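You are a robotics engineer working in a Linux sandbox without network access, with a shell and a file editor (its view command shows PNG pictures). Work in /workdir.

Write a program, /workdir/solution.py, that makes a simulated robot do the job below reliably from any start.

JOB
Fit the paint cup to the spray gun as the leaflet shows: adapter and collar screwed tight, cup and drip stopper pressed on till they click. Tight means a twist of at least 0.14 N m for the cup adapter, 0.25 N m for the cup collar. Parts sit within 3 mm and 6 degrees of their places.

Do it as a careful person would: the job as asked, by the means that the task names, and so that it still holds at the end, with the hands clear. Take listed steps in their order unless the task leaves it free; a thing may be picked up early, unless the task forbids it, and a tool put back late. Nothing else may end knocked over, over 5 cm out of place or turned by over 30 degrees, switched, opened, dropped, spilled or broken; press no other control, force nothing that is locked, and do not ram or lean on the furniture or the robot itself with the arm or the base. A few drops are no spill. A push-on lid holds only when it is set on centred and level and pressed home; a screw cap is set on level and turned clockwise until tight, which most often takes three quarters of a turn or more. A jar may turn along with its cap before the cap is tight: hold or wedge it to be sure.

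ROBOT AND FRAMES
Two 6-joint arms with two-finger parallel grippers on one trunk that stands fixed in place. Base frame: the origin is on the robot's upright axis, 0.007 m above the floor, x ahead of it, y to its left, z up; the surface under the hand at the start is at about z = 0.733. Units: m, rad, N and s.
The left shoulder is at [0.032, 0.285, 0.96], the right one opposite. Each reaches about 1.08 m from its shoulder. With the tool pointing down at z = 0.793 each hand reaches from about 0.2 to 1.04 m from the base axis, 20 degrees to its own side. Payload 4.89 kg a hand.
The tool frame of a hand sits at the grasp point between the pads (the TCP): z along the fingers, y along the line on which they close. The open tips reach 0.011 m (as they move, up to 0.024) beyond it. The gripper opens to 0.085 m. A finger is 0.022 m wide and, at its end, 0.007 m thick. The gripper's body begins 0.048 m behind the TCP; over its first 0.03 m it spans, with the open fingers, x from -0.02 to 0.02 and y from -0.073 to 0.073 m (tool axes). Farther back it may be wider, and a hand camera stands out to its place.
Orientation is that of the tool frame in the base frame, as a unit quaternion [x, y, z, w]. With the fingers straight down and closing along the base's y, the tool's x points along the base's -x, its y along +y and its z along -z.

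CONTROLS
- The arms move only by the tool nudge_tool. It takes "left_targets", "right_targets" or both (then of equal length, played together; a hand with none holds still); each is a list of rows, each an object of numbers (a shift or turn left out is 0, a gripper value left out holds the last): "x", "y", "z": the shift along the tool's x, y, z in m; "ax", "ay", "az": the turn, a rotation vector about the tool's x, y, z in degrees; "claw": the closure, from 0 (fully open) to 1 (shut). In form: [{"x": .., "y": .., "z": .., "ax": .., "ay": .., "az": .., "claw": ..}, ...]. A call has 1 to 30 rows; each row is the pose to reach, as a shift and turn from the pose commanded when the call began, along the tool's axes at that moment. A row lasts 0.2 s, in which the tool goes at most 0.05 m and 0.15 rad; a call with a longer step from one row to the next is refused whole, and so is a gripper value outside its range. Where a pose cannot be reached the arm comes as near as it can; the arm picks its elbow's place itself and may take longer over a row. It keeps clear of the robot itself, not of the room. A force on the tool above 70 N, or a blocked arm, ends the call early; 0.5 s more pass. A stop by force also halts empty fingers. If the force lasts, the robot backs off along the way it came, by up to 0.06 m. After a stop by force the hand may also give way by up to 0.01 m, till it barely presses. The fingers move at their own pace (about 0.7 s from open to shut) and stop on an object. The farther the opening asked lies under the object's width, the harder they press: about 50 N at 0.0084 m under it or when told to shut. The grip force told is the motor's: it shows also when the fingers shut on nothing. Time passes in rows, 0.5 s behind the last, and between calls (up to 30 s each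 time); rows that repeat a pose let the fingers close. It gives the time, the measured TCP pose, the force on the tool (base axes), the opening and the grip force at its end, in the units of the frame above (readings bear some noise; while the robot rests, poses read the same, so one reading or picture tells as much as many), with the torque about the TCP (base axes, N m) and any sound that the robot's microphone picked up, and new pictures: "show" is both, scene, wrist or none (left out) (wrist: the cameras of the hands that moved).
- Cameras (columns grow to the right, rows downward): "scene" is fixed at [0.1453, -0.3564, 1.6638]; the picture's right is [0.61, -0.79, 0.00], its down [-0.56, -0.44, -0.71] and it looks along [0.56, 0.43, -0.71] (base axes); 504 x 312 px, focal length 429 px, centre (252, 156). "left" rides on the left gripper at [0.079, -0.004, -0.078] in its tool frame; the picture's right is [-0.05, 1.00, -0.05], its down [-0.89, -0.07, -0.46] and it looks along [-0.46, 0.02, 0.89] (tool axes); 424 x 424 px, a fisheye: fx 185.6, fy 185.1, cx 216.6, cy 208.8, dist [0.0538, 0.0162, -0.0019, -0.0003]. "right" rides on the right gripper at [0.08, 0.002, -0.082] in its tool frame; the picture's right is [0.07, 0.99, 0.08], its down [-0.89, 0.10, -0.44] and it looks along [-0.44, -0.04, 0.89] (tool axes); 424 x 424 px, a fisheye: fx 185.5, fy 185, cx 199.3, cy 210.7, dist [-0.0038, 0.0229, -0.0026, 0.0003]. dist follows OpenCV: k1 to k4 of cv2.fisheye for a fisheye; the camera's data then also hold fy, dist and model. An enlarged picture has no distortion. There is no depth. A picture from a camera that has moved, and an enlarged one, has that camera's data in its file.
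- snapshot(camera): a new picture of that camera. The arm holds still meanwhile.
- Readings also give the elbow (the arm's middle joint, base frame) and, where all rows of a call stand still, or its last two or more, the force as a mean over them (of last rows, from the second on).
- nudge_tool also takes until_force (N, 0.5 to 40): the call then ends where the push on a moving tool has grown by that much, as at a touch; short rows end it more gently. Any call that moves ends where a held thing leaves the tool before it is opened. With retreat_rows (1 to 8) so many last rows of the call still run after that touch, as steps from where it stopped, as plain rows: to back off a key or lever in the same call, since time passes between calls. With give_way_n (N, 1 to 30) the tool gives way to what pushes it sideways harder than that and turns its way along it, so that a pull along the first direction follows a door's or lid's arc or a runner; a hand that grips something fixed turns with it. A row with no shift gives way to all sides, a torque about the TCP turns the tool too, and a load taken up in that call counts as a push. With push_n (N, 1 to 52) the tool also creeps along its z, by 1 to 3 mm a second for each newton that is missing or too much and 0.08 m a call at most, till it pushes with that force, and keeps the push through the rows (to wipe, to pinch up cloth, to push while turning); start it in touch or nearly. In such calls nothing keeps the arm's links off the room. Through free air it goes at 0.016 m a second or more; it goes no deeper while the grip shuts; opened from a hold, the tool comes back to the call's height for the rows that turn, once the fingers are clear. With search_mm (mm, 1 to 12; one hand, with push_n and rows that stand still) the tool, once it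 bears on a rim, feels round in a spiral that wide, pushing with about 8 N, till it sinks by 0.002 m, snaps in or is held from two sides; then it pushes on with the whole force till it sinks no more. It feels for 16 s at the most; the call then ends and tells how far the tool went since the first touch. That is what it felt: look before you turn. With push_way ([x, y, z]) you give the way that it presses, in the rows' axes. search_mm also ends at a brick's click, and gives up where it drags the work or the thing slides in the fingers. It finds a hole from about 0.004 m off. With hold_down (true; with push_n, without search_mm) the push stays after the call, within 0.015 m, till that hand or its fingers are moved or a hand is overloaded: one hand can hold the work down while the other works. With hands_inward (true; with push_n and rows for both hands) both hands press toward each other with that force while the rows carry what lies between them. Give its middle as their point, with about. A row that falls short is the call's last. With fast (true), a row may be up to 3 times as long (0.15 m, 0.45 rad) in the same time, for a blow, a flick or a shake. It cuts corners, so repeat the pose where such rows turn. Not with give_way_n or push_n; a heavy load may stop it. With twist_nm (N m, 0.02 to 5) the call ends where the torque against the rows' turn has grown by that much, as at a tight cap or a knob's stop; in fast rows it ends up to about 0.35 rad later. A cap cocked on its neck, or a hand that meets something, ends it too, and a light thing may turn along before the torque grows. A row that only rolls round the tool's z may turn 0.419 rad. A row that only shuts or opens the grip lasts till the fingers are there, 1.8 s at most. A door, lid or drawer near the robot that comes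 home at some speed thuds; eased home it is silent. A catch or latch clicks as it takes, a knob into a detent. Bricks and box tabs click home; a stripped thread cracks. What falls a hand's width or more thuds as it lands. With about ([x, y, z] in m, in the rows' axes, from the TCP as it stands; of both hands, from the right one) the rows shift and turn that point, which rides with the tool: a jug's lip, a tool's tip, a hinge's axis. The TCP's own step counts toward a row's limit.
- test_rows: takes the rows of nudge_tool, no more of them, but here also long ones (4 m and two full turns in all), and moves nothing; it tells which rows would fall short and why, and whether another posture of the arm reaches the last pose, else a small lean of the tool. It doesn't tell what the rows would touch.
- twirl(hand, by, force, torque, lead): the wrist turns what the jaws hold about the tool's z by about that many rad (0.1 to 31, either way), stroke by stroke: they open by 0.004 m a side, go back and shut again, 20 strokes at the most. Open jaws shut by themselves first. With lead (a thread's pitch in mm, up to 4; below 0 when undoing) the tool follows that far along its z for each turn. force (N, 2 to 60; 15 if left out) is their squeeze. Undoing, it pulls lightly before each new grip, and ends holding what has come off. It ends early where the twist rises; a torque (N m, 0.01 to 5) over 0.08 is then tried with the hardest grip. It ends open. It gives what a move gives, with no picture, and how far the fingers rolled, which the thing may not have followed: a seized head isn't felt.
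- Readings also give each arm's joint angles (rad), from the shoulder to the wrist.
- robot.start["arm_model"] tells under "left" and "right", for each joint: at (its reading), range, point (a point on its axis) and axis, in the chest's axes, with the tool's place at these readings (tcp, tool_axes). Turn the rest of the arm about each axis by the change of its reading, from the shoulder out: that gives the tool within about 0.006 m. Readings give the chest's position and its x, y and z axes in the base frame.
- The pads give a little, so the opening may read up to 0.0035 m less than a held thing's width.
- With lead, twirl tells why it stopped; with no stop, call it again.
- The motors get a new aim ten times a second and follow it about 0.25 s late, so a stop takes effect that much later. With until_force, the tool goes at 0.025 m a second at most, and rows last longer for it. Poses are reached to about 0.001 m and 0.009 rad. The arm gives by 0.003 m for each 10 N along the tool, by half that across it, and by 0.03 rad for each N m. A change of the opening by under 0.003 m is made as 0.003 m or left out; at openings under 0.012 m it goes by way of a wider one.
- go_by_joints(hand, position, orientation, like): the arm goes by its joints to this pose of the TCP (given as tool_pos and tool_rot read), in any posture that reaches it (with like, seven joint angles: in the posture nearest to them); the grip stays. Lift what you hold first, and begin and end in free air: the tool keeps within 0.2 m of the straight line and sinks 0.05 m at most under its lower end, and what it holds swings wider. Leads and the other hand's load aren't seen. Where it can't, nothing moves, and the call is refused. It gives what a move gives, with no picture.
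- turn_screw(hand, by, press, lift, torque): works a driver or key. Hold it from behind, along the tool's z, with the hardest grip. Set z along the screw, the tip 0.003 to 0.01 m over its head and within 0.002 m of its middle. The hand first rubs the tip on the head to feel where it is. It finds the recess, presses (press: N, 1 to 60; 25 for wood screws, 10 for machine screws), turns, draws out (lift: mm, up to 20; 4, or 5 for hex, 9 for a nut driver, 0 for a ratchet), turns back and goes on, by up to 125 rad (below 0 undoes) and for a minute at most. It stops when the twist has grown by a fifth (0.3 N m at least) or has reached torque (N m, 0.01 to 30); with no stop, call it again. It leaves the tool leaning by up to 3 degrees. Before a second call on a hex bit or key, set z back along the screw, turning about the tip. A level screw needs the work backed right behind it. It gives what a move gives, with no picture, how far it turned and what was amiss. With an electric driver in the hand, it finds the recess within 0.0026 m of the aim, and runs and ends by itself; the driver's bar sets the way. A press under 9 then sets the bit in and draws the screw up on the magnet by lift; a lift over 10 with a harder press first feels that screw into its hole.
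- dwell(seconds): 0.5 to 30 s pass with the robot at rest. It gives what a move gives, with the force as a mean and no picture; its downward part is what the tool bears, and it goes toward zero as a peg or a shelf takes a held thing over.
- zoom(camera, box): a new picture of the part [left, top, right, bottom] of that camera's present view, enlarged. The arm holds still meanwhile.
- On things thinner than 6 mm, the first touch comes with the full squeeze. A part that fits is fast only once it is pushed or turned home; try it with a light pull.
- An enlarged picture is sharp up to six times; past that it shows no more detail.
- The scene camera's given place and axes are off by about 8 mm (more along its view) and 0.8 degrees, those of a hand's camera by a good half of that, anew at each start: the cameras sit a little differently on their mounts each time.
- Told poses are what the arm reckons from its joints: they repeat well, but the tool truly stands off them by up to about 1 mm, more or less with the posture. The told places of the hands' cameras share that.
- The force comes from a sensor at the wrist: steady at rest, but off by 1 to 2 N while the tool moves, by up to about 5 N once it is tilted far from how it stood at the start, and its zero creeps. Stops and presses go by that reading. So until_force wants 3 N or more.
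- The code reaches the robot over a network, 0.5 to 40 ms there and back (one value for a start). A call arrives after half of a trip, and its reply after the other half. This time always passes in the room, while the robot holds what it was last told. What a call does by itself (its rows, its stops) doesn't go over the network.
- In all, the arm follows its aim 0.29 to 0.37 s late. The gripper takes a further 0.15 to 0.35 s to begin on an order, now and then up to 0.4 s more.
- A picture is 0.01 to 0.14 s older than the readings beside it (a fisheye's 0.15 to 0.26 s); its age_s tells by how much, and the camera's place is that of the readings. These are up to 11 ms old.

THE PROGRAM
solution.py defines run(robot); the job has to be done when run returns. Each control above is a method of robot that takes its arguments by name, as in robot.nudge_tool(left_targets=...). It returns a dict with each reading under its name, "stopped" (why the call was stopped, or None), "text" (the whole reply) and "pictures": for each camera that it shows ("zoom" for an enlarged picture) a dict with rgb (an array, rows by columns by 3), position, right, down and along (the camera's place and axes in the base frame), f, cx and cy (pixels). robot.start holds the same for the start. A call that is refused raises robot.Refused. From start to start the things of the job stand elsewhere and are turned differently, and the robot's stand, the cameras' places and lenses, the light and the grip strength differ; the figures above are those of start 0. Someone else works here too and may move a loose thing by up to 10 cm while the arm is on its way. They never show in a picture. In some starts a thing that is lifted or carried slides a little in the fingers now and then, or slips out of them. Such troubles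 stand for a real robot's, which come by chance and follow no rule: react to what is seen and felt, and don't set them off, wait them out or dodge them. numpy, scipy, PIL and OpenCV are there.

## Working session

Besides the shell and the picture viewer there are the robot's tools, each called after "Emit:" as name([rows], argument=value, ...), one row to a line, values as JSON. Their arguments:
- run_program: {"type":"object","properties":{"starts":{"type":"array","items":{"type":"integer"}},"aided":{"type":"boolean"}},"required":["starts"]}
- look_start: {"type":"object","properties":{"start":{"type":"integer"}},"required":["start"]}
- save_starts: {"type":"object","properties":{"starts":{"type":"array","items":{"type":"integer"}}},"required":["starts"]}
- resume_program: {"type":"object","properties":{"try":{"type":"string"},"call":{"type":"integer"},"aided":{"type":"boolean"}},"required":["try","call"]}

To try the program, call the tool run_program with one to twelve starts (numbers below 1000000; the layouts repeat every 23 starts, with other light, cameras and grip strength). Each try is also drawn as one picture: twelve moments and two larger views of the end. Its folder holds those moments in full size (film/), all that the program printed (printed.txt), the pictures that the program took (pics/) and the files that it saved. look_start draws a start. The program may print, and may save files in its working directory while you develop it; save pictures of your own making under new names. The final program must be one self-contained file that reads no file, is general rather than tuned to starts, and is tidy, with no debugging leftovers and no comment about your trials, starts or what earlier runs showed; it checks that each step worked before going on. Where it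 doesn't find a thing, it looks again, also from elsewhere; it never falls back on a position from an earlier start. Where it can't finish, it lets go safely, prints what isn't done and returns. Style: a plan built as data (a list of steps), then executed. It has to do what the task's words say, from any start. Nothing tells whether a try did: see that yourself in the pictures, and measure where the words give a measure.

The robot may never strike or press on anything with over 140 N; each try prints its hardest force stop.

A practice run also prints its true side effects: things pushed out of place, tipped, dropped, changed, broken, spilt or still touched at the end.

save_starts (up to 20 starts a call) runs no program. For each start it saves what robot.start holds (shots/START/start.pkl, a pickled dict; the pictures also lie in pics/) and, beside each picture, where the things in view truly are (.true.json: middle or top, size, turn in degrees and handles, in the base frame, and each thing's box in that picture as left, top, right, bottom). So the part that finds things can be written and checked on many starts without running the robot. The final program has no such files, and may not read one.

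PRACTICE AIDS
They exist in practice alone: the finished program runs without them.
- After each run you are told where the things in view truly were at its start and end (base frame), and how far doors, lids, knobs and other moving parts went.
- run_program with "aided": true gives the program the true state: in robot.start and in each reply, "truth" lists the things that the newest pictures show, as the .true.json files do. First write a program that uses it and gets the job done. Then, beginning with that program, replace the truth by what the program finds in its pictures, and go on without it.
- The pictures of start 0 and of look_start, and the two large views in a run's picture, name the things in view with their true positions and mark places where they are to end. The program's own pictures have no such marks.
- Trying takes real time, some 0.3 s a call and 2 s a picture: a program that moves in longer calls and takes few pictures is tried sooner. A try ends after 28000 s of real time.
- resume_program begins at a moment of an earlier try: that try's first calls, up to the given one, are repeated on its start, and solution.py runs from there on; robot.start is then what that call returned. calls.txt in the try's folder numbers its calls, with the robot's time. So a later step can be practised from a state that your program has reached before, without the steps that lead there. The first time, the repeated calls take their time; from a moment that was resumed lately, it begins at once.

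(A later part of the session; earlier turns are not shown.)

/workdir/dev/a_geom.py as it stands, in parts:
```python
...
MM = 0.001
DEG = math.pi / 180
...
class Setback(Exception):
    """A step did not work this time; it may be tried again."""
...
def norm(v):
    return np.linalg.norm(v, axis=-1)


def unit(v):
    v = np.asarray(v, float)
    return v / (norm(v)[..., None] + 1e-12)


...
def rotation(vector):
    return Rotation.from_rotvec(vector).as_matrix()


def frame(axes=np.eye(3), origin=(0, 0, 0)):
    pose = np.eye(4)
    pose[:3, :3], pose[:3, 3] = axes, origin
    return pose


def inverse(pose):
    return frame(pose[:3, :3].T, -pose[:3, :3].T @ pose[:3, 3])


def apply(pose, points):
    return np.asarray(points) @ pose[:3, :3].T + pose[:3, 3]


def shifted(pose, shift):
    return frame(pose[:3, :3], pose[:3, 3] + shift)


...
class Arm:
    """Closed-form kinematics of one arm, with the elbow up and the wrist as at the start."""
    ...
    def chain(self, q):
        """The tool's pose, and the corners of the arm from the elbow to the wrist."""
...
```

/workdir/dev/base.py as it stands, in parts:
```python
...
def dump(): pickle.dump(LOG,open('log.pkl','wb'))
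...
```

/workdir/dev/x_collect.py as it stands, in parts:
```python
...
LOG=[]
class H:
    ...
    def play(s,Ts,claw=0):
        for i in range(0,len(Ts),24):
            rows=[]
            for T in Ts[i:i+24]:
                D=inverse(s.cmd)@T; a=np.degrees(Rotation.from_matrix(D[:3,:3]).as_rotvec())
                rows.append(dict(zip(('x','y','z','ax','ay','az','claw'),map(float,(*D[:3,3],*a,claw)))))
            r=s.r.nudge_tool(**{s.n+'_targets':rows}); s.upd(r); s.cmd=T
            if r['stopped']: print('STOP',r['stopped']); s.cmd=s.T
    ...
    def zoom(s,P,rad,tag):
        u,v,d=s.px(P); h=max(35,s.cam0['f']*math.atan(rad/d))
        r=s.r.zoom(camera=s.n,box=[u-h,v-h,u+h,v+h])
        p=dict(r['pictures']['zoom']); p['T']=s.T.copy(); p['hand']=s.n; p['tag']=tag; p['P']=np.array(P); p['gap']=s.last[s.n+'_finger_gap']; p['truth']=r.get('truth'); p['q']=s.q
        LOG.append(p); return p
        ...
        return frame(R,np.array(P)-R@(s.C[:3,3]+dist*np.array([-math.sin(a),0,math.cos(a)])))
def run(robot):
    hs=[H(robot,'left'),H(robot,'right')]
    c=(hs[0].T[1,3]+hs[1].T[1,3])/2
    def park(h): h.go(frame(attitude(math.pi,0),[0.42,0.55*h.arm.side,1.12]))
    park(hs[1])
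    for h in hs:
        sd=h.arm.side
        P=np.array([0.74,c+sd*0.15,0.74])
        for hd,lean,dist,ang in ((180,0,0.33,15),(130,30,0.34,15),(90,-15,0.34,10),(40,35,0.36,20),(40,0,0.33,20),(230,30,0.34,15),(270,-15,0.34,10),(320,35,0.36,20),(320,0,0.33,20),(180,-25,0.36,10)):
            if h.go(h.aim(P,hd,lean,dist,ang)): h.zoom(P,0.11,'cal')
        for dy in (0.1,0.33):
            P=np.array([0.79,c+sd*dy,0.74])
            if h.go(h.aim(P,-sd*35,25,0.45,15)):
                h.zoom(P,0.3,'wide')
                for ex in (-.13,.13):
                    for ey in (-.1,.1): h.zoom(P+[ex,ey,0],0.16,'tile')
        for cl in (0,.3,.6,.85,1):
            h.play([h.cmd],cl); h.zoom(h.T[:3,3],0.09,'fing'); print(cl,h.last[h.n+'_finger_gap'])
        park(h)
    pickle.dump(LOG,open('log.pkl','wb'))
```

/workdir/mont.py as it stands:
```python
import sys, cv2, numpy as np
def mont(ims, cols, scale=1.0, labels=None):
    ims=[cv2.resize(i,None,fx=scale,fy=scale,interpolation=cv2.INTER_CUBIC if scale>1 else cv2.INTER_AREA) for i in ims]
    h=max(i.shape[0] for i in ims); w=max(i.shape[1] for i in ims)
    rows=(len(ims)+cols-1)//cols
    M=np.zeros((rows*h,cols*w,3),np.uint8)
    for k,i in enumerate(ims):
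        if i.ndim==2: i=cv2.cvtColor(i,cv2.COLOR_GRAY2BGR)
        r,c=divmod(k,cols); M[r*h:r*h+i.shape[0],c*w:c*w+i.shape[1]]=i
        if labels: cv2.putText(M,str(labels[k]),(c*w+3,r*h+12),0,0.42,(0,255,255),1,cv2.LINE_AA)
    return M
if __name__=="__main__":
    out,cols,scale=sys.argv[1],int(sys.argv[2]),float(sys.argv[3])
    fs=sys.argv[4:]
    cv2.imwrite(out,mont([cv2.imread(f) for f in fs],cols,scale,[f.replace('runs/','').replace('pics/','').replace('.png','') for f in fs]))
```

Emit:
run_program(starts=[0,23,7], aided=true)

```text
start 0: the program ran to its end; ended at 99 s after 81 calls; force stops 0; side effects: none; picture: runs/005_start0/film.png
truly, at the start (base frame, m): inlet strainer middle [0.605, 0.255, 0.748], turned -6.0 degrees; cup sieve middle [0.733, 0.122, 0.744], turned -141.0 degrees; cup lid middle [0.627, 0.064, 0.748], turned 128.0 degrees; cup adapter middle [0.804, -0.157, 0.746], turned 171.0 degrees; paint cup middle [0.719, -0.166, 0.757], turned -2.0 degrees; cup collar middle [0.88, -0.342, 0.745], turned -22.0 degrees; drip stopper middle [0.713, -0.038, 0.74], turned -125.0 degrees; cup holder middle [0.766, 0.301, 0.741], turned -49.0 degrees
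truly, at the end (base frame, m): inlet strainer middle [0.605, 0.255, 0.748], turned -6.0 degrees; cup sieve middle [0.733, 0.122, 0.744], turned -141.0 degrees; cup lid middle [0.627, 0.064, 0.748], turned 128.0 degrees; cup adapter middle [0.804, -0.157, 0.746], turned 171.0 degrees; paint cup middle [0.719, -0.166, 0.757], turned -2.0 degrees; cup collar middle [0.88, -0.342, 0.745], turned -22.0 degrees; drip stopper middle [0.713, -0.038, 0.74], turned -125.0 degrees
right [0.3 0.3 0.3] [ 0.0014  0.0005  0.0002 -0.0003  0.0002  0.0024]
left [ 0.5048 -0.1951 -0.1555] [0.0005 0.0001 0.0013 0.0034 0.0002 0.0027]
unreach
left [-0.3793 -0.1234  0.5285] [ 0.0001 -0.0035  0.0034  0.0035  0.0006  0.0025]
left [-0.4065 -0.5334  0.101 ] [ 0.0008 -0.0002 -0.0021 -0.0049  0.0005 -0.0014]
left [-0.0621 -0.088   0.1014] [ 0.0008  0.      0.0011 -0.0008  0.0002  0.0014]
unreach
left [ 0.3793 -0.1766  0.3285] [-0.0004 -0.0002 -0.0019 -0.0017  0.0005  0.0001]
left [ 0.2228 -0.2409  0.501 ] [ 0.0008  0.0009 -0.0014 -0.0005 -0.0008 -0.0002]
left [-0.3073 -0.2255 -0.3986] [-0.0001  0.0004  0.0001 -0.0024 -0.0018  0.0006]
left [-0.4564 -0.0289  0.4372] [-0.0024 -0.0023  0.0009 -0.0006 -0.0043  0.    ]
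left [-0.2504  0.0753  0.3886] [ 0.0006 -0.0006 -0.0004 -0.0012 -0.0022 -0.0009]
left [-0.1658  0.0208  0.2886] [-0.0017 -0.0007  0.0022  0.0005 -0.0047 -0.0029]
0 0.0853
0.3 0.059
0.6 0.0346
0.85 0.0122
1 0.0
left [-0.2 -0.2 -0.1] [-0.0011 -0.0014  0.0012 -0.0002  0.0002 -0.0011]
right [-0.4042  0.6527 -0.1504] [ 0.0013  0.0012 -0.0017 -0.0025  0.0022  0.0026]
unreach
right [0.1235 0.4059 0.113 ] [ 0.0001  0.0021 -0.0028 -0.0028  0.0006 -0.    ]
right [-0.0265 -0.5796  0.0792] [-0.0015 -0.0006  0.002   0.0002 -0.0029  0.0023]
right [-0.4774  0.1501 -0.0935] [ 0.0001 -0.0001 -0.0001 -0.0002  0.0002  0.0009]
unreach
right [ 0.1765  0.6941 -0.187 ] [0.0006 0.0004 0.0005 0.0013 0.002  0.0007]
right [0.0273 0.2878 0.2792] [-0.001  -0.0013  0.001   0.0013 -0.0048 -0.002 ]
right [-0.2383  0.101  -0.0935] [ 0.0006  0.0016 -0.0041 -0.0055 -0.0018 -0.0026]
right [-0.0063  0.7479  0.017 ] [ 0.0018  0.0008 -0.0009 -0.0003 -0.0004  0.0008]
right [ 0.7328  0.1446 -0.244 ] [ 0.0012  0.0045 -0.0055 -0.0063  0.001  -0.0019]
right [ 0.214  -0.0458 -0.444 ] [ 0.0003  0.0025 -0.0037 -0.0071 -0.0018 -0.0012]
0 0.0853
0.3 0.059
0.6 0.0346
0.85 0.0133
1 0.0
right [-0.2  0.1 -0.2] [ 0.0014 -0.0015  0.0012  0.0037  0.0022  0.0014]

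start 23: the program ran to its end; ended at 98 s after 81 calls; force stops 0; side effects: none; picture: runs/005_start23/film.png
truly, at the start (base frame, m): inlet strainer middle [0.605, 0.255, 0.748], turned -6.0 degrees; cup sieve middle [0.733, 0.122, 0.744], turned -141.0 degrees; cup lid middle [0.627, 0.064, 0.748], turned 128.0 degrees; cup adapter middle [0.804, -0.157, 0.746], turned 171.0 degrees; paint cup middle [0.719, -0.166, 0.757], turned -2.0 degrees; cup collar middle [0.88, -0.342, 0.745], turned -22.0 degrees; drip stopper middle [0.713, -0.038, 0.74], turned -125.0 degrees; cup holder middle [0.766, 0.301, 0.741], turned -49.0 degrees
truly, at the end (base frame, m): inlet strainer middle [0.605, 0.255, 0.748], turned -6.0 degrees; cup sieve middle [0.733, 0.122, 0.744], turned -141.0 degrees; cup lid middle [0.627, 0.064, 0.748], turned 128.0 degrees; cup adapter middle [0.804, -0.157, 0.746], turned 171.0 degrees; paint cup middle [0.719, -0.166, 0.757], turned -2.0 degrees; cup collar middle [0.88, -0.342, 0.745], turned -22.0 degrees; drip stopper middle [0.713, -0.038, 0.74], turned -125.0 degrees
right [-0.6 -0.1 -0.2] [-0.0028 -0.0017  0.0013 -0.0004 -0.0018 -0.0008]
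left [ 0.0986  0.0127 -0.1555] [ 0.0013  0.0037 -0.0042 -0.0046  0.0032 -0.0008]
unreach
left [-0.0272  0.2789 -0.1462] [-0.0002 -0.0002 -0.0008 -0.0002  0.0002  0.0001]
left [0.2423 0.2117 0.6588] [ 0.0001 -0.0007  0.0012  0.002  -0.0022  0.0005]
left [ 0.0818  0.0594 -0.2986] [ 0.0007 -0.0008  0.0007  0.0019  0.0022  0.0011]
unreach
left [ 0.5272  0.5211 -0.1462] [-0.0009 -0.0032  0.0061  0.0078  0.0006 -0.0005]
left [-0.2984 -0.0545  0.7588] [-0.0018 -0.0027  0.002   0.0003 -0.0042 -0.0031]
left [ 0.1209 -0.0707  0.4014] [ 0.0013 -0.0027  0.0044  0.0067  0.0022 -0.0002]
left [-0.2051  0.522   0.182 ] [-0.0037 -0.0013  0.0003 -0.0015 -0.0038 -0.0032]
left [-0.1509  0.4954 -0.1619] [-0.0024  0.      0.0017 -0.0019 -0.003  -0.0036]
left [-0.6693  0.4386  0.6381] [-0.0014 -0.0016  0.0005 -0.0023 -0.001  -0.002 ]
0 0.0853
0.3 0.059
0.6 0.0346
0.85 0.0122
1 0.0
left [-0.1  0.1  0.1] [-0.0031 -0.0017  0.0011  0.0014 -0.0018 -0.0051]
right [-0.2377  0.4155 -0.2551] [ 0.0002  0.0024 -0.0049 -0.0055  0.0022  0.0035]
unreach
right [ 0.4267 -0.1815 -0.2149] [ 0.0009  0.0018 -0.0041 -0.0051  0.0016 -0.0022]
right [ 0.1996 -0.0298  0.4   ] [ 0.0014 -0.0001 -0.0035 -0.0043  0.0056  0.0008]
right [ 0.2224 -0.089  -0.1981] [ 0.0014 -0.      0.0022  0.0021  0.0052  0.0022]
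unreach
right [-0.3267 -0.2185  0.1851] [-0.0007 -0.0022  0.0032  0.0032 -0.0003  0.0061]
right [ 0.1583 -0.3632  0.    ] [ 0.0001 -0.0007  0.0018  0.0035 -0.0007 -0.0039]
right [ 0.6434 -0.3021 -0.1981] [-0.0014  0.0024 -0.0036 -0.0032 -0.0018 -0.0037]
right [ 0.2882 -0.2383 -0.0833] [-0.0009  0.0014 -0.0018 -0.0059 -0.0036 -0.002 ]
right [ 0.1599  0.0624 -0.0213] [0.0005 0.0009 0.0006 0.0007 0.0047 0.002 ]
right [ 0.3491 -0.4434  0.2787] [-0.0004  0.0013 -0.0013 -0.0028 -0.0001  0.0002]
0 0.0853
0.3 0.059
0.6 0.0338
0.85 0.0133
1 0.0
right [ 0.  -0.2  0.3] [ 0.0012  0.0013 -0.0017 -0.0034  0.0002  0.0012]

start 7: the program ran to its end; ended at 101 s after 81 calls; force stops 0; side effects: none; picture: runs/005_start7/film.png
truly, at the start (base frame, m): inlet strainer middle [0.779, 0.055, 0.762], turned -147.0 degrees; cup sieve middle [0.739, -0.036, 0.757], turned -33.0 degrees; cup lid middle [0.901, -0.253, 0.761], turned 176.0 degrees; cup adapter middle [0.649, -0.077, 0.759], turned -45.0 degrees; paint cup middle [0.77, 0.245, 0.771], turned 86.0 degrees; cup collar middle [0.73, -0.138, 0.758], turned 22.0 degrees; drip stopper middle [0.986, -0.027, 0.753], turned -170.0 degrees
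truly, at the end (base frame, m): inlet strainer middle [0.779, 0.055, 0.762], turned -147.0 degrees; cup sieve middle [0.739, -0.036, 0.757], turned -33.0 degrees; cup lid middle [0.901, -0.253, 0.761], turned 176.0 degrees; cup adapter middle [0.649, -0.077, 0.759], turned -45.0 degrees; paint cup middle [0.77, 0.245, 0.771], turned 86.0 degrees; cup collar middle [0.73, -0.138, 0.758], turned 22.0 degrees; drip stopper middle [0.986, -0.027, 0.753], turned -170.0 degrees
right [-0.2 -0.1 -0.3] [-0.001   0.0007  0.     -0.0003  0.0002 -0.001 ]
left [ 0.1432 -0.0002 -0.5555] [ 0.0015 -0.0007  0.001   0.0042  0.0032  0.003 ]
unreach
left [ 0.4083 -0.0982 -0.3606] [ 0.0007  0.0031 -0.0048 -0.0036  0.0013  0.0033]
left [ 0.3564 -0.0799  0.7186] [-0.0006 -0.0008 -0.0032 -0.0057 -0.0028  0.0034]
left [-0.0584  0.1992 -0.1986] [ 0.001  -0.0004 -0.0009 -0.0013  0.0002 -0.001 ]
unreach
left [ 0.1917  0.6982 -0.0606] [ 0.0008 -0.0016  0.0017  0.0058  0.0035  0.0026]
left [-0.3635  0.0287  0.9186] [-0.0005 -0.0028  0.0027  0.0027  0.0004 -0.0017]
left [ 0.3499 -0.0006  0.3014] [-0.0016  0.0006 -0.002  -0.0023 -0.0038  0.0005]
left [-0.0088 -0.2989 -0.2222] [0.001  0.0005 0.0016 0.005  0.0021 0.0029]
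left [ 0.4009 -0.1439 -0.6208] [ 0.0007  0.      0.0008  0.0041 -0.0005  0.0013]
left [-0.1097  0.0027 -0.0208] [-0.0016 -0.0002  0.0015  0.0007 -0.0042 -0.001 ]
0 0.0852
0.3 0.0593
0.6 0.0343
0.85 0.0125
1 0.0
left [-0.2  0.2 -0.2] [ 0.0015  0.0004 -0.0001 -0.0007  0.0022 -0.0025]
right [ 0.2243  0.7605 -0.1079] [ 0.0013 -0.0008  0.0013  0.0045  0.0032  0.0007]
unreach
right [ 0.6152  0.1466 -0.0616] [-0.0016  0.0013 -0.0025 -0.002  -0.0034 -0.0037]
right [-0.3865 -0.131   0.3435] [ 0.0008 -0.0014  0.0011  0.0018  0.0032 -0.0018]
right [0.2422 0.6129 0.3491] [ 0.0005  0.0012 -0.0037 -0.0015  0.0002  0.0004]
unreach
right [ 0.1848 -0.2466  0.2384] [-0.0009 -0.0013  0.0042  0.0056  0.0026  0.0008]
right [-0.2202 -0.3778  0.3435] [-0.0003 -0.0022  0.0018  0.0013 -0.0019 -0.0003]
right [ 0.021   0.1665 -0.2509] [-0.0016 -0.0003  0.0009  0.0006 -0.0018 -0.0028]
right [-0.1947  0.2465  0.2109] [-0.0002 -0.0006  0.0013  0.002   0.0005 -0.0059]
right [ 0.2166 -0.3551 -0.2232] [ 0.0005  0.0018 -0.0029 -0.0029  0.0035  0.0024]
right [ 0.1772 -0.2625  0.0768] [-0.0012  0.0009 -0.0016 -0.0012 -0.0029 -0.002 ]
0 0.0852
0.3 0.0593
0.6 0.0341
0.85 0.0132
1 0.0
right [ 0.4 -0.1 -0.8] [-0.001   0.0037  0.     -0.0013 -0.0018  0.001 ]
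```

```bash
cd /workdir; cat > tmp/t.py <<'EOF'
import pickle,cv2,sys
sys.path.insert(0,'.')
from mont import mont
L=pickle.load(open('runs/005_start7/log.pkl','rb'))
o=[0,2,8,13,9,11,31,36,18,20,21,41+2]
cv2.imwrite('tmp/a.png',mont([L[i]['rgb'][:,:,::-1].copy() for i in o],4,1,o))
EOF
python3 tmp/t.py
```

```text
(no output)
```

View /workdir/tmp/a.png

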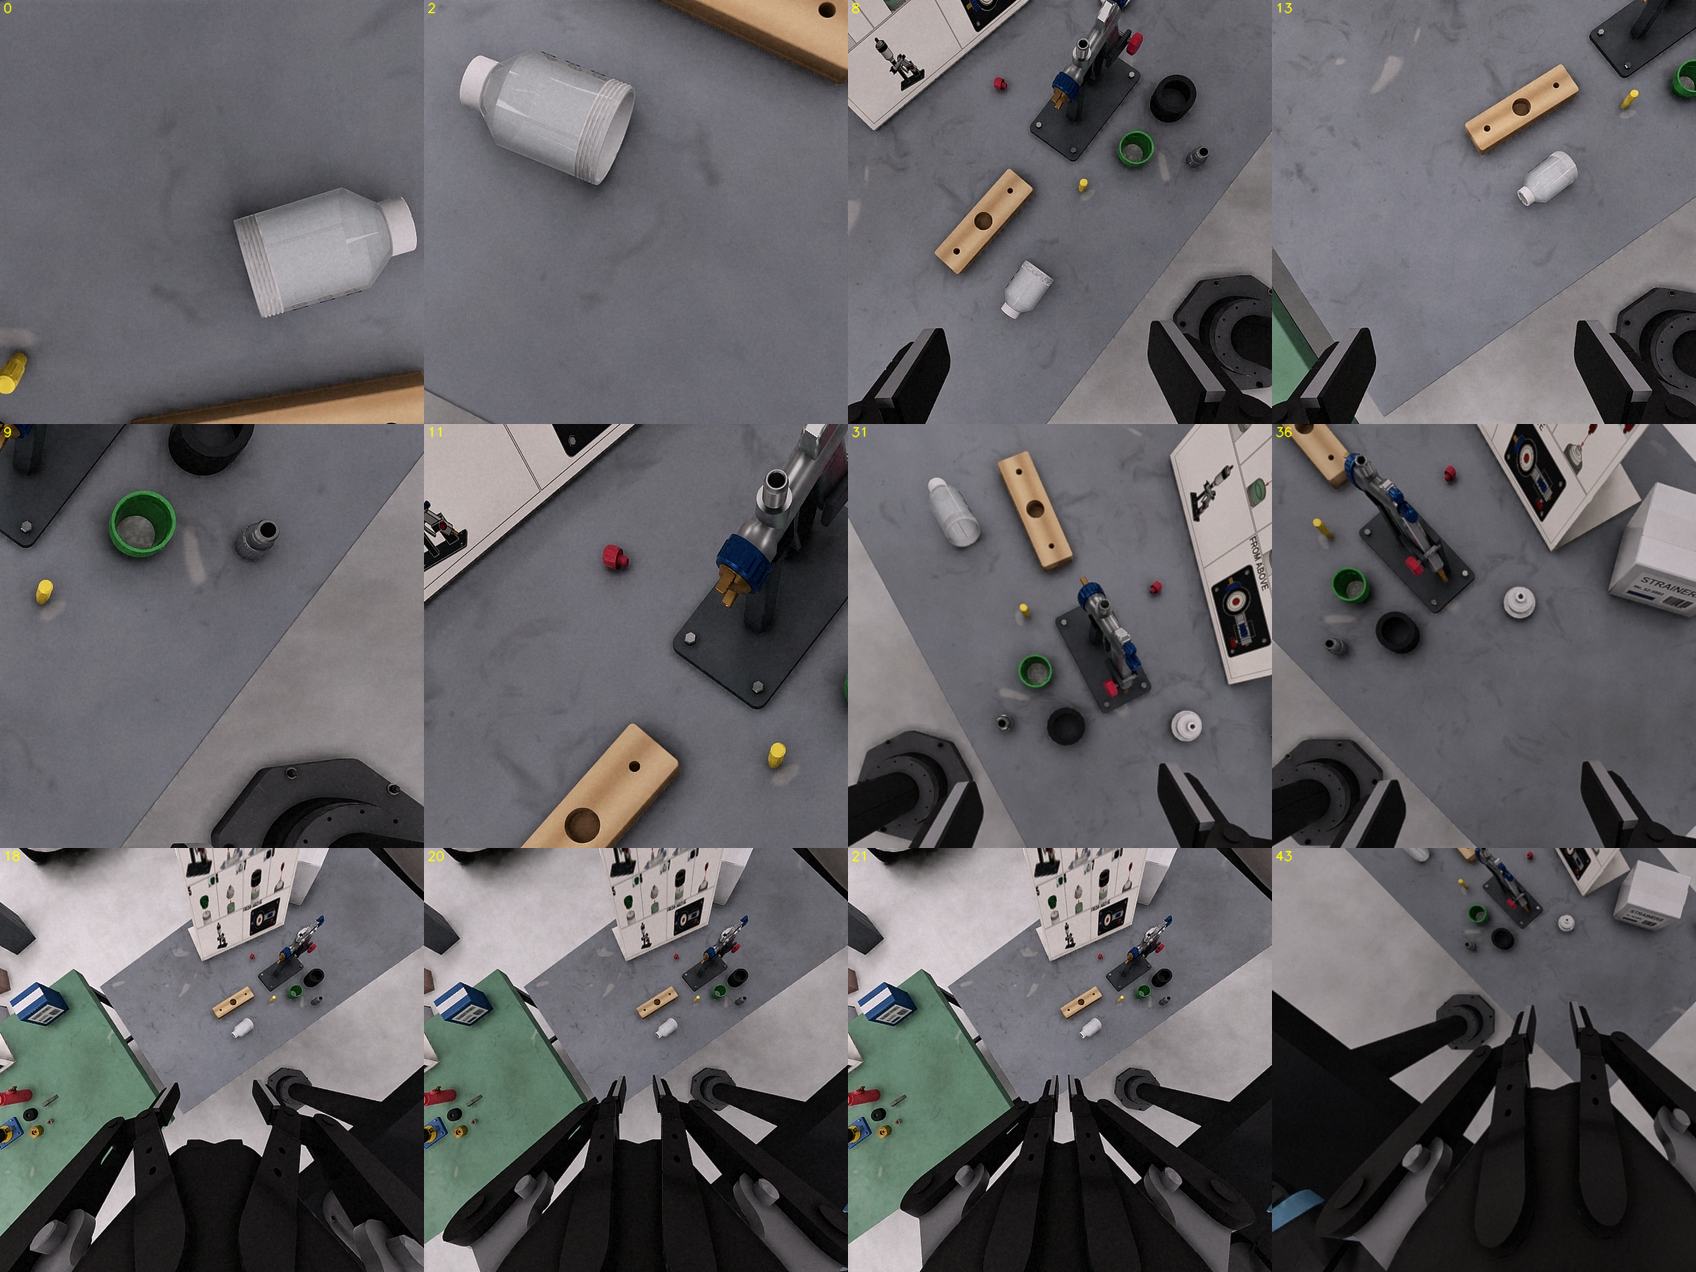

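```bash
cd /workdir; cat > dev/b_view.py <<'EOF'


# ---------------------------------------------------------------- pictures

def tip_reach(gap):
    """How far the finger tips stand beyond the TCP; they swing on parallel links."""
    return math.sqrt(0.05715 ** 2 - (gap / 2 - 0.005) ** 2) - 0.0329


def gripper_blocks(gap):
    """Corner points of convex blocks that cover the gripper, in the tool frame."""
    tip, half = tip_reach(gap), gap / 2
    outlines = [(0.0115, [(half, tip), (half + 0.008, tip), (half + 0.016, tip - 0.03), (half + 0.016, tip - 0.04),
                          (half, tip - 0.04)]),
                (0.02, [(half, tip - 0.037), (half + 0.034, tip - 0.037), (0.075, -0.07), (0.005, -0.09)])]
    blocks = [np.array([(x, side * y, z) for y, z in outline for x in (-width, width)])
              for width, outline in outlines for side in (-1, 1)]
    body = [(x * s, y, z) for x, z in ((0.02, -0.046), (0.04, -0.07), (0.04, -0.085)) for s in (-1, 1)
            for y in (-0.04, 0.04)]
    return blocks + [np.array(body)]


def sample(image, pixels):
    pixels = np.asarray(pixels, np.float32)
    return cv2.remap(image, pixels[..., 0], pixels[..., 1], cv2.INTER_LINEAR)


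def fill_hull(mask, pixels, value):
    hull = cv2.convexHull(np.round(np.clip(pixels, -5000, 5000) * 8).astype(np.int32))
    cv2.fillConvexPoly(mask, hull, value, shift=3)


def grow(mask, pixels):
    """Widen a mask, or narrow it if `pixels` is negative."""
    disc = cv2.getStructuringElement(cv2.MORPH_ELLIPSE, (2 * abs(int(pixels)) + 1,) * 2)
    return (cv2.dilate if pixels > 0 else cv2.erode)(mask.astype(np.uint8), disc) > 0


def told_pose(picture):
    axes = np.column_stack([picture["right"], picture["down"], picture["along"]])
    return frame(Rotation.from_matrix(axes).as_matrix(), picture["position"])


class Camera:
    """A hand's fisheye camera: its lens, its told mount and the correction found for that mount."""

    def __init__(self, picture, tool):
        self.focal = np.array([picture["f"], picture["fy"]])
        self.centre = np.array([picture["cx"], picture["cy"]])
        self.dist = picture["dist"]
        self.size = picture["rgb"].shape[0]
        self.told_mount = inverse(tool) @ told_pose(picture)
        self.correction = np.eye(4)

    @property
    def mount(self):
        return self.told_mount @ self.correction

    def box(self, point, radius):
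        """The box in the fisheye picture round a ball given in the tool frame."""
        point = apply(inverse(self.mount), point)
        off = math.atan2(norm(point[:2]), point[2])
        bent = off * (1 + sum(k * off ** (2 * i + 2) for i, k in enumerate(self.dist)))
        half = max(self.size / 14, self.focal[0] * math.atan2(radius, norm(point)))
        middle = np.clip(self.centre + self.focal * bent * unit(point[:2]), half, self.size - half)
        return [float(v) for v in (*(middle - half), *(middle + half))]


class View:
    """An enlarged, distortion-free picture from a hand's camera."""

    def __init__(self, picture, camera, gap):
        self.camera, self.gap, self.told = camera, gap, told_pose(picture)
        self.focal, self.centre = picture["f"], np.array([picture["cx"], picture["cy"]]) - 0.5
        self.rgb = cv2.GaussianBlur(np.asarray(picture["rgb"], np.float32), (0, 0), 0.8)
        self.tool = self.told @ inverse(camera.told_mount)

    @property
    def pose(self):
        return self.told @ self.camera.correction

    @property
    def eye(self):
        return self.pose[:3, 3]

    def project(self, points):
        local = apply(inverse(self.pose), points)
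        return self.centre + self.focal * local[..., :2] / np.maximum(local[..., 2:], 0.002)

    def rays(self, pixels):
        flat = (np.asarray(pixels, float) - self.centre) / self.focal
        return unit(np.concatenate([flat, np.ones_like(flat[..., :1])], -1) @ self.pose[:3, :3].T)

    def at_height(self, pixels, height):
        ways = self.rays(pixels)
        return self.eye + ways * (height - self.eye[2]) / np.minimum(ways[..., 2:], -0.01)

    def pixels_per_metre(self, point):
        return self.focal / max(apply(inverse(self.pose), point)[2], 0.01)

    def unhidden(self, margin=4):
        """1 where the picture is not covered by the gripper."""
        mask = np.zeros(self.rgb.shape[:2], np.uint8)
        for block in gripper_blocks(self.gap):
            fill_hull(mask, self.project(apply(self.tool, block)), 1)
        return (~grow(mask, margin)).astype(np.float32)

    def from_above(self, grid):
        """The picture laid onto a grid of points, and where that is valid."""
        pixels = self.project(grid)
        return sample(self.rgb, pixels), sample(self.unhidden(8), pixels) > 0.99


def plane_grid(middle, half_sides, step):
    x, y = (np.arange(-half, half, step) for half in half_sides)
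    return middle + np.stack([*np.meshgrid(x, y), np.zeros((len(y), len(x)))], -1)


# ---------------------------------------------------------------- calibration

def bench_texture(view, grid):
    """The scuffs of the bare bench as seen from above, and where the bench is bare."""
    rgb, valid = view.from_above(grid)
    log = np.log(cv2.GaussianBlur(rgb, (0, 0), 1.3) + 5)
    log -= np.median(log[valid], axis=0)
    grey = log.mean(-1)
    bare = grow(valid & (abs(grey) < 0.4) & (np.ptp(log, axis=-1) < 0.25), -8).astype(np.float32)
    smooth = cv2.GaussianBlur(grey * bare, (0, 0), 6) / (cv2.GaussianBlur(bare, (0, 0), 6) + 1e-3)
    return (grey - smooth) * bare, bare


def peak_offset(before, at, after):
    return 0.5 * (after - before) / np.maximum(2 * at - before - after, 1e-9)


def track_marks(views, spot, search):
    """Pixels (mark, view, 2) of the bench's marks round a spot; NaN where a mark was not found."""
    half = 22
    grid = plane_grid(spot, (0.16, 0.16), 0.6 * MM)
    maps = [bench_texture(view, grid) for view in views]
    tracks = []
    for first in range(0, len(views), 2):
        texture, bare = maps[first]
        allowed = np.zeros(bare.shape, np.uint8)
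        edge = half + search + 1
        allowed[edge:-edge, edge:-edge] = grow(bare, -half)[edge:-edge, edge:-edge]
        corners = cv2.goodFeaturesToTrack(texture, 40, 0.01, 18, mask=allowed, blockSize=21)
        for x, y in [] if corners is None else corners[:, 0].astype(int):
            patch = texture[y - half:y + half + 1, x - half:x + half + 1]
            track = np.full((len(views), 2), np.nan)
            for i, (other, other_bare) in enumerate(maps):
                score = cv2.matchTemplate(other[y - edge + 1:y + edge, x - edge + 1:x + edge], patch,
                                          cv2.TM_CCOEFF_NORMED)
                _, best, _, (u, v) = cv2.minMaxLoc(score)
                if best > 0.65 and 0 < min(u, v) and max(u, v) < 2 * search and other_bare[y, x]:
                    fine = [peak_offset(*score[v, u - 1:u + 2]), peak_offset(*score[v - 1:v + 2, u]), 0]
                    track[i] = views[i].project(grid[y + v - search, x + u - search] + 0.6 * MM * np.array(fine))
            if np.isfinite(track[:, 0]).sum() >= 3:
                tracks.append(track)
    return np.array(tracks)


def calibrate(camera, views, spot):
    """Correct the camera's mount so that all views agree on the bench's marks. Gives the bench's height."""
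    spot, guess = np.array(spot), np.zeros(6)
    for search in (45, 8):
        tracks = track_marks(views, spot, search)
        if len(tracks) < 10:
            raise Setback("too few marks on the bench to calibrate a camera")
        found = np.isfinite(tracks[..., 0])
        tracks = np.nan_to_num(tracks)

        def intersect(values):
            camera.correction = frame(rotation(values[:3] * 0.008), values[3:] * 0.005)
            eyes = np.array([view.eye for view in views])
            ways = np.stack([view.rays(tracks[:, i]) for i, view in enumerate(views)], 1)
            across = (np.eye(3) - ways[..., None] * ways[..., None, :]) * found[..., None, None]
            marks = np.linalg.solve(across.sum(1) + 1e-9 * np.eye(3), (across @ eyes[..., None]).sum(1))[..., 0]
            return marks, (across @ (marks[:, None] - eyes)[..., None])[..., 0]

        for limit in (2 * MM, 1 * MM, 0.6 * MM):
            guess = least_squares(lambda v: np.r_[intersect(v)[1].ravel() / (0.3 * MM), v], guess, loss="soft_l1").x
            marks, misses = intersect(guess)
            worst = norm(misses).max(1, keepdims=True)
            found &= (norm(misses) < limit) | (norm(misses) < worst)
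            found &= found.sum(1, keepdims=True) >= 3
        good = found.any(1) & (worst[:, 0] < 1 * MM)
        if good.sum() < 8:
            raise Setback("the views of the bench do not agree")
        spot[2] = np.median(marks[good, 2])
        print('   cal', len(tracks), good.sum(), found.sum(0), 'rms', round(np.sqrt((norm(misses)[found]**2).mean())*1000,3), (guess[:3]*.008/DEG).round(2), (guess[3:]*5).round(2), 'z', spot[2].round(5), np.std(marks[good,2]).round(5))  #DBG
    return spot[2]
EOF
cat > dev/off.py <<'EOF'
import pickle,glob,sys,os,time
sys.path.insert(0,'/workdir')
from mont import mont
for _f in sorted(glob.glob('/workdir/dev/[a-m]_*.py')): exec(compile(open(_f).read(),_f,'exec'))
np.set_printoptions(precision=4,suppress=True,linewidth=200)
def load_old(run):
    L=pickle.load(open(f'/workdir/runs/{run}/log.pkl','rb')); cams={}; V=[]
    for n in ('left','right'):
        ps=[p for p in L if p['hand']==n]
        if not ps: continue
        c=Camera(dict(ps[0],fy=1,dist=[0]*4),ps[0]['T'])
        M=np.mean([inverse(p['T'])@told_pose(p) for p in ps],0); c.told_mount=frame(Rotation.from_matrix(M[:3,:3]).as_matrix(),M[:3,3]); cams[n]=c
    for p in L:
        v=View(p,cams[p['hand']],p.get('gap',.085)); v.p=p; v.tag=p.get('tag'); v.hand=p['hand']; V.append(v)
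    return cams,V
EOF
cat > tmp/t.py <<'EOF'
exec(open('dev/off.py').read())
for s in (0,23,7):
    cams,V=load_old(f'005_start{s}')
    out={}
    for n,c in cams.items():
        vs=[v for v in V if v.tag=='cal' and v.hand==n]
        print(s,n)
        for sub in ([0,2,4,5,1],range(8)):
            c.correction=np.eye(4); t=time.time()
            z=calibrate(c,[vs[i] for i in sub],vs[0].p['P'])
        out[n]=(c.correction,z)
    pickle.dump(out,open(f'tmp/cal{s}.pkl','wb'))
print(time.time()-t)
EOF
python3 tmp/t.py
```

```text
0 left
   cal 69 57 [45 47 46 50 40] rms 0.276 [-0.15  0.7   0.54] [ 1.76 -3.91 23.28] z 0.738 0.00073
   cal 56 53 [43 45 41 44 34] rms 0.27 [-0.19  0.74  0.52] [ 1.54 -4.21 23.62] z 0.73826 0.00105
   cal 101 80 [49 39 77 58 63 70 63 61] rms 0.982 [0.18 0.55 0.32] [3.83 1.51 5.23] z 0.73278 0.00051
   cal 107 91 [60 39 85 62 72 76 66 67] rms 0.457 [0.13 0.57 0.31] [3.7  1.18 5.1 ] z 0.73272 0.00056
0 right
   cal 76 71 [63 68 66 65 61] rms 0.246 [-0.32  0.01 -0.32] [ 4.58 -0.04 27.43] z 0.73707 0.00046
   cal 73 69 [65 63 65 61 58] rms 0.253 [-0.32 -0.04 -0.37] [ 4.94 -0.11 27.88] z 0.73723 0.00086
   cal 125 108 [ 94  79  96 100 101  99 102  98] rms 0.711 [-0.29  0.2  -0.18] [ 2.68  2.43 14.67] z 0.73314 0.00032
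   cal 120 107 [ 90  77  96  88 101  93  89  97] rms 0.366 [-0.26  0.16 -0.18] [ 2.93  2.64 14.79] z 0.73319 0.00063
23 left
   cal 70 59 [56 52 56 43 58] rms 0.246 [ 0.27 -0.36  0.45] [ 2.68 -2.83  8.57] z 0.73483 0.0004
   cal 69 61 [58 57 59 43 59] rms 0.263 [ 0.31 -0.34  0.47] [ 2.51 -2.67  8.79] z 0.73488 0.00045
   cal 96 82 [83 69 74 18 83 60 66 83] rms 0.338 [ 0.29 -0.47  0.34] [ 3.72 -0.97  1.05] z 0.73258 0.00027
   cal 96 87 [84 75 75 28 84 63 67 85] rms 0.353 [ 0.27 -0.5   0.33] [ 3.93 -1.03  0.9 ] z 0.73252 0.0005
23 right
   cal 89 83 [80 68 78 69 77] rms 0.294 [-0.1  -0.04  0.06] [-5.77 -2.24 -2.46] z 0.73306 0.00056
   cal 85 79 [78 64 75 65 73] rms 0.284 [-0.07 -0.02  0.07] [-5.95 -2.21 -1.78] z 0.7332 0.00046
   cal 126 112 [109  94 104  60 108  96  79  99] rms 0.743 [-0.16  0.03  0.05] [-6.35 -2.53 -3.16] z 0.73269 0.00242
   cal 128 118 [107  94  94  60 109  91  82 104] rms 0.388 [-0.15 -0.01  0.07] [-6.13 -2.34 -3.51] z 0.73265 0.00048
7 left
   cal 47 39 [39 23 36 33 31] rms 0.336 [-0.1   0.42 -0.03] [ 0.45  2.62 -0.15] z 0.74551 0.00341
   cal 40 36 [37 24 37 32 30] rms 0.334 [-0.02  0.43 -0.04] [ 0.33  3.33 -2.08] z 0.74508 0.00037
   cal 75 53 [40 41 54 47 57 45 53 52] rms 1.764 [ 0.05  0.24 -0.2 ] [ 1.6   4.11 -5.14] z 0.74431 0.00028
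   cal 64 58 [45 43 50 46 56 43 52 52] rms 0.381 [-0.04  0.33 -0.22] [ 1.06  3.59 -5.92] z 0.74407 0.00034
7 right
   cal 67 54 [50 47 43 43 44] rms 0.307 [0.29 0.35 0.12] [-0.39 -1.32  7.25] z 0.74695 0.00094
   cal 58 53 [46 44 42 45 40] rms 0.327 [0.13 0.34 0.07] [-0.3  -2.16  6.87] z 0.74684 0.00079
   cal 106 77 [68 46 68 45 69 68 57 54] rms 1.153 [-0.    0.28  0.29] [ 0.59 -0.76 -8.06] z 0.74314 0.0008
   cal 100 86 [68 60 71 46 72 68 64 52] rms 0.425 [0.03 0.34 0.25] [ 0.25 -0.53 -8.18] z 0.74321 0.00064
1.5481479167938232
```

```bash
cd /workdir; cat > tmp/t.py <<'EOF'
exec(open('dev/off.py').read())
st=pickle.load(open('shots/0/start.pkl','rb'))
for s in (0,23,7):
    cams,V=load_old(f'005_start{s}'); cal=pickle.load(open(f'tmp/cal{s}.pkl','rb'))
    for n,c in cams.items():
        arm=Arm(st,n)
        vs=[v for v in V if v.tag=='cal' and v.hand==n]
        c.correction,z=cal[n]
        tr=track_marks(vs,np.r_[vs[0].p['P'][:2],z],8); found=np.isfinite(tr[...,0]); tr=np.nan_to_num(tr)
        t0=[v.told.copy() for v in vs]; f0=[v.focal for v in vs]; c0=[v.centre for v in vs]
        def res(x,mode):
            c.correction=frame(rotation(x[:3]*.008),x[3:6]*.005); e=x[6:]
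            for i,v in enumerate(vs):
                v.told=t0[i]; v.focal=f0[i]; v.centre=c0[i]
                if mode=='f': v.focal=f0[i]*(1+e[0]*.01); v.centre=c0[i]+e[1:3]*3
                if mode=='t': v.told=shifted(t0[i],e[3*i:3*i+3]*.0005)
                if mode=='tr': v.told=t0[i]@frame(rotation(e[6*i:6*i+3]*.002),e[6*i+3:6*i+6]*.0005)
                if mode=='j': v.told=arm.chain(v.p['q']+e*.002)[0]@inverse(arm.chain(v.p['q'])[0])@t0[i]
            eyes=np.array([v.eye for v in vs]); ways=np.stack([v.rays(tr[:,i]) for i,v in enumerate(vs)],1)
            A=(np.eye(3)-ways[...,None]*ways[...,None,:])*found[...,None,None]
            M=np.linalg.solve(A.sum(1),(A@eyes[...,None]).sum(1))[...,0]
            return M,(A@(M[:,None]-eyes)[...,None])[...,0]
        print(s,n)
        for mode,k in (('',0),('f',3),('j',6),('t',24),('tr',48)):
            x=least_squares(lambda x:np.r_[res(x,mode)[1].ravel()/.0002,x],np.zeros(6+k),loss='cauchy',f_scale=2).x
            M,r=res(x,mode)
            print('  %2s med %.3f'%(mode,np.median(norm(r)[found])*1000),(x[:3]*.008/DEG).round(2),(x[3:6]*5).round(1),'z %.4f'%np.median(M[:,2]),x[6:12].round(2), np.std(x[6:]).round(2) if k else '')
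EOF
python3 tmp/t.py
```

```text
0 left
     med 0.431 [0.13 0.58 0.29] [3.6 1.2 5.2] z 0.7328 [] 
   f med 0.394 [-0.11  0.22  0.12] [2.1 0.3 7.3] z 0.7327 [-0.75 -2.42  0.37] 1.15
   j med 0.386 [0.18 0.71 0.22] [2.8 0.6 7.1] z 0.7458 [  0.08 -11.43   3.09   0.27  -1.93   0.53] 4.65
   t med 0.004 [0.01 0.03 0.02] [ -7.9 -51.4 273.2] z 0.8205 [ 0.33 -0.09 63.02 -6.1  14.27 24.76] 33.57
  tr med 0.003 [0.   0.02 0.01] [ -9.1 -53.7 272.2] z 0.8074 [ -0.12   0.52   0.09   0.47  28.54 -25.69] 20.76
0 right
     med 0.323 [-0.24  0.19 -0.16] [ 2.8  2.7 14.8] z 0.7332 [] 
   f med 0.325 [-0.36  0.15 -0.18] [ 2.6  3.7 11.6] z 0.7330 [ 1.   -0.26  1.04] 0.61
   j med 0.289 [-0.22  0.26 -0.22] [ 2.6  2.2 16. ] z 0.7432 [ -0.14 -10.4    3.47   1.68  -0.76   0.14] 4.43
   t med 0.004 [-0.01  0.01  0.  ] [ 17.2 -47.9 291.8] z 0.7906 [-0.55 -0.77 43.04 -7.63 29.34 -0.04] 27.15
  tr med 0.004 [-0.02  0.01  0.01] [ 16.2 -48.3 270.6] z 0.8062 [ -0.12  -2.73  -0.17  -1.18  30.41 -24.53] 20.58
23 left
     med 0.313 [ 0.3  -0.48  0.34] [ 3.8 -0.9  1. ] z 0.7325 [] 
   f med 0.309 [ 0.37 -0.44  0.39] [ 4.  -1.1  1.4] z 0.7326 [-0.08  0.3  -0.38] 0.28
   j med 0.293 [ 0.25 -0.61  0.46] [ 4.4 -1.3  1.2] z 0.7370 [ 0.05 -3.3   0.07 -0.83  0.41  0.  ] 1.26
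   t med 0.005 [ 0.05 -0.05 -0.02] [ -2.5 -68.4 285.8] z 0.7920 [-0.63  0.29 43.06 13.1  25.17  0.02] 27.28
  tr med 0.003 [ 0.02 -0.03 -0.01] [ -1.9 -68.9 267.6] z 0.8064 [ -0.07  -0.34  -0.09  -0.31  34.47 -21.51] 20.98
23 right
     med 0.383 [-0.14 -0.02  0.07] [-6.1 -2.3 -3.5] z 0.7327 [] 
   f med 0.343 [-0.28  0.21  0.21] [-5.3 -0.8 -9. ] z 0.7323 [1.61 1.34 1.43] 0.11
   j med 0.344 [-0.18 -0.06  0.19] [-6.  -2.1 -4.2] z 0.7273 [ 0.04  6.13 -2.7  -1.41  0.49 -1.31] 2.84
   t med 0.005 [-0.05 -0.03 -0.02] [-17.  -56.7 303.5] z 0.7803 [-2.96 -0.38 48.94  0.61 54.33  0.93] 28.43
  tr med 0.004 [-0.02 -0.02 -0.01] [-13.8 -58.  267.4] z 0.8059 [ -0.1    0.21   0.03   0.19  32.8  -22.62] 20.56
7 left
     med 0.335 [-0.03  0.31 -0.23] [ 1.1  3.6 -5.6] z 0.7441 [] 
   f med 0.325 [ 0.03  0.62 -0.11] [  2.7   5.9 -16.3] z 0.7440 [3.23 2.21 1.18] 0.84
   j med 0.269 [0.01 0.15 0.01] [ 1.9  3.5 -4.6] z 0.7504 [ 0.02 -5.08  0.25 -0.35  0.42  0.14] 1.94
   t med 0.007 [0. 0. 0.] [ 18.2 -30.  311.3] z 0.7746 [-0.92 -0.95 47.68 26.95 48.2   1.21] 28.3
  tr med 0.005 [ 0.01  0.   -0.  ] [ 14.6 -29.  270.8] z 0.8087 [ -0.14  -1.44  -0.1   -1.15  28.35 -27.75] 20.82
7 right
     med 0.431 [0.05 0.34 0.29] [ 0.2 -0.4 -8.4] z 0.7433 [] 
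   f med 0.398 [-0.38  0.63  0.4 ] [  1.1   1.  -13.5] z 0.7427 [1.42 1.66 2.41] 0.42
   j med 0.369 [0.05 0.22 0.66] [ 0.5 -0.9 -7. ] z 0.7515 [-0.08 -8.21  2.26  1.87 -2.78  0.66] 3.59
   t med 0.004 [0.   0.02 0.01] [-17.3 -43.5 281.3] z 0.8135 [ 0.61 -0.26 63.57 -7.6   8.   24.6 ] 33.47
  tr med 0.004 [0.01 0.01 0.01] [-16.3 -44.5 274. ] z 0.8063 [ -0.14   1.48   0.16   1.17  27.05 -26.91] 20.41
```

```bash
cd /workdir; sed -i 's|return M,(A@(M\[:,None\]-eyes)\[...,None\])\[...,0\]|return M,(A@unit(M[:,None]-eyes)[...,None])[...,0]*0.33|' tmp/t.py; python3 tmp/t.py
```

```text
0 left
     med 0.394 [0.13 0.6  0.3 ] [3.5 1.2 4.9] z 0.7327 [] 
   f med 0.368 [-0.13  0.23  0.12] [2.1 0.9 5.1] z 0.7325 [-0.11 -2.33  0.88] 1.34
   j med 0.362 [0.17 0.72 0.21] [2.7 0.6 6.7] z 0.7459 [  0.09 -11.67   3.26   0.42  -1.96   0.46] 4.77
   t med 0.241 [0.1  0.6  0.39] [3.5 1.3 3.8] z 0.7325 [-0.71  0.33 -1.53  0.78 -0.56  0.02] 0.59
  tr med 0.227 [0.1  0.59 0.31] [3.5 0.9 4.7] z 0.7321 [ 0.91  0.22 -0.44 -0.15 -0.11  1.08] 0.6
0 right
     med 0.311 [-0.28  0.19 -0.18] [ 2.7  2.6 14.5] z 0.7331 [] 
   f med 0.307 [-0.43  0.16 -0.21] [2.4 4.  8.9] z 0.7328 [ 1.76 -0.36  1.51] 0.95
   j med 0.277 [-0.25  0.26 -0.22] [ 2.5  2.1 15.8] z 0.7438 [ -0.14 -11.09   3.7    1.83  -0.81   0.09] 4.72
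   t med 0.186 [-0.07  0.    0.13] [3.2 4.6 9.5] z 0.7323 [-1.09  0.42 -1.47 -0.4  -1.66 -0.46] 0.79
  tr med 0.159 [-0.18  0.18 -0.02] [ 2.5  3.1 12. ] z 0.7312 [ 0.54  0.34 -0.15  0.62 -0.35  0.98] 0.67
23 left
     med 0.280 [ 0.28 -0.5   0.34] [ 3.9 -0.9  0.7] z 0.7325 [] 
   f med 0.276 [ 0.32 -0.45  0.39] [ 4.  -1.   0.6] z 0.7325 [ 0.08  0.33 -0.15] 0.2
   j med 0.267 [ 0.24 -0.62  0.47] [ 4.4 -1.3  0.8] z 0.7361 [ 0.07 -2.67 -0.03 -0.79  0.49  0.02] 1.05
   t med 0.162 [ 0.33 -0.36  0.33] [ 3.1 -0.4 -0.1] z 0.7325 [-0.87 -0.12 -0.38  0.09 -0.24 -0.21] 0.49
  tr med 0.144 [ 0.29 -0.36  0.34] [ 3.  -1.   0.7] z 0.7319 [ 0.42 -0.03  0.25 -0.38 -0.17  0.14] 0.42
23 right
     med 0.344 [-0.14 -0.04  0.09] [-6.  -2.2 -3.9] z 0.7326 [] 
   f med 0.300 [-0.32  0.2   0.22] [-5.3 -0.6 -9.9] z 0.7322 [1.81 1.35 1.66] 0.19
   j med 0.312 [-0.17 -0.09  0.22] [-5.8 -2.1 -4.3] z 0.7280 [ 0.06  5.29 -2.36 -1.2   0.33 -1.28] 2.47
   t med 0.163 [-0.14  0.   -0.26] [-5.7 -2.2 -4.3] z 0.7324 [-0.05 -0.9   0.06  0.65 -0.21  0.42] 0.76
  tr med 0.147 [-0.13  0.09 -0.33] [-6.1 -2.3 -5.1] z 0.7315 [-0.09 -0.61 -0.46 -0.06 -0.49 -0.05] 0.58
7 left
     med 0.313 [-0.05  0.31 -0.23] [ 1.2  3.5 -5.9] z 0.7441 [] 
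   f med 0.282 [ 0.06  0.64 -0.13] [  2.7   7.2 -23.3] z 0.7438 [5.27 2.32 1.87] 1.51
   j med 0.254 [ 0.    0.16 -0.  ] [ 1.9  3.4 -4.9] z 0.7510 [ 0.01 -5.72  0.49 -0.24  0.31  0.13] 2.19
   t med 0.201 [0.03 0.13 0.07] [ 2.   4.  -5.9] z 0.7441 [-0.64 -0.75 -0.44 -0.6   0.7   0.98] 0.61
  tr med 0.187 [0.01 0.11 0.12] [ 2.1  3.7 -4.9] z 0.7440 [ 0.52 -0.11 -0.27 -0.83  0.21  0.12] 0.45
7 right
     med 0.407 [0.04 0.34 0.29] [ 0.2 -0.4 -8.5] z 0.7432 [] 
   f med 0.354 [-0.46  0.63  0.42] [  1.3   1.4 -16.1] z 0.7425 [2.11 1.82 2.97] 0.49
   j med 0.345 [0.04 0.21 0.68] [ 0.5 -1.  -7.1] z 0.7518 [-0.07 -8.65  2.45  2.02 -2.84  0.61] 3.79
   t med 0.292 [0.05 0.08 0.73] [ 1.1 -0.6 -4.5] z 0.7438 [-0.73 -0.02  0.41 -0.11  0.08 -0.45] 0.76
  tr med 0.286 [0.07 0.08 0.82] [ 0.9 -0.8 -3.5] z 0.7432 [ 0.2  -0.22  0.91  0.12 -0.1  -0.58] 0.52
```

```bash
cd /workdir; python3 - <<'EOF'
s=open('dev/x_collect.py').read()
s=s[:s.index('def run(')]+'''
def run(robot):
    hs=[H(robot,'left'),H(robot,'right')]
    c=(hs[0].T[1,3]+hs[1].T[1,3])/2
    for h in hs:
        for cl in (0,.45,.8):
            h.play([h.cmd],cl); g=h.last[h.n+'_finger_gap']
            if cl==0:
                for sd in (-1,1): h.zoom(apply(h.T,[0,sd*g/2,0]),0.02,'fing')
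            h.zoom(apply(h.T,[0,0,0.005]),g/2+0.012,'fing')
    pickle.dump(LOG,open('log.pkl','wb'))
'''
open('solution.py','w').write(open('dev/a_geom.py').read()+s)
EOF
```

```text
(no output)
```

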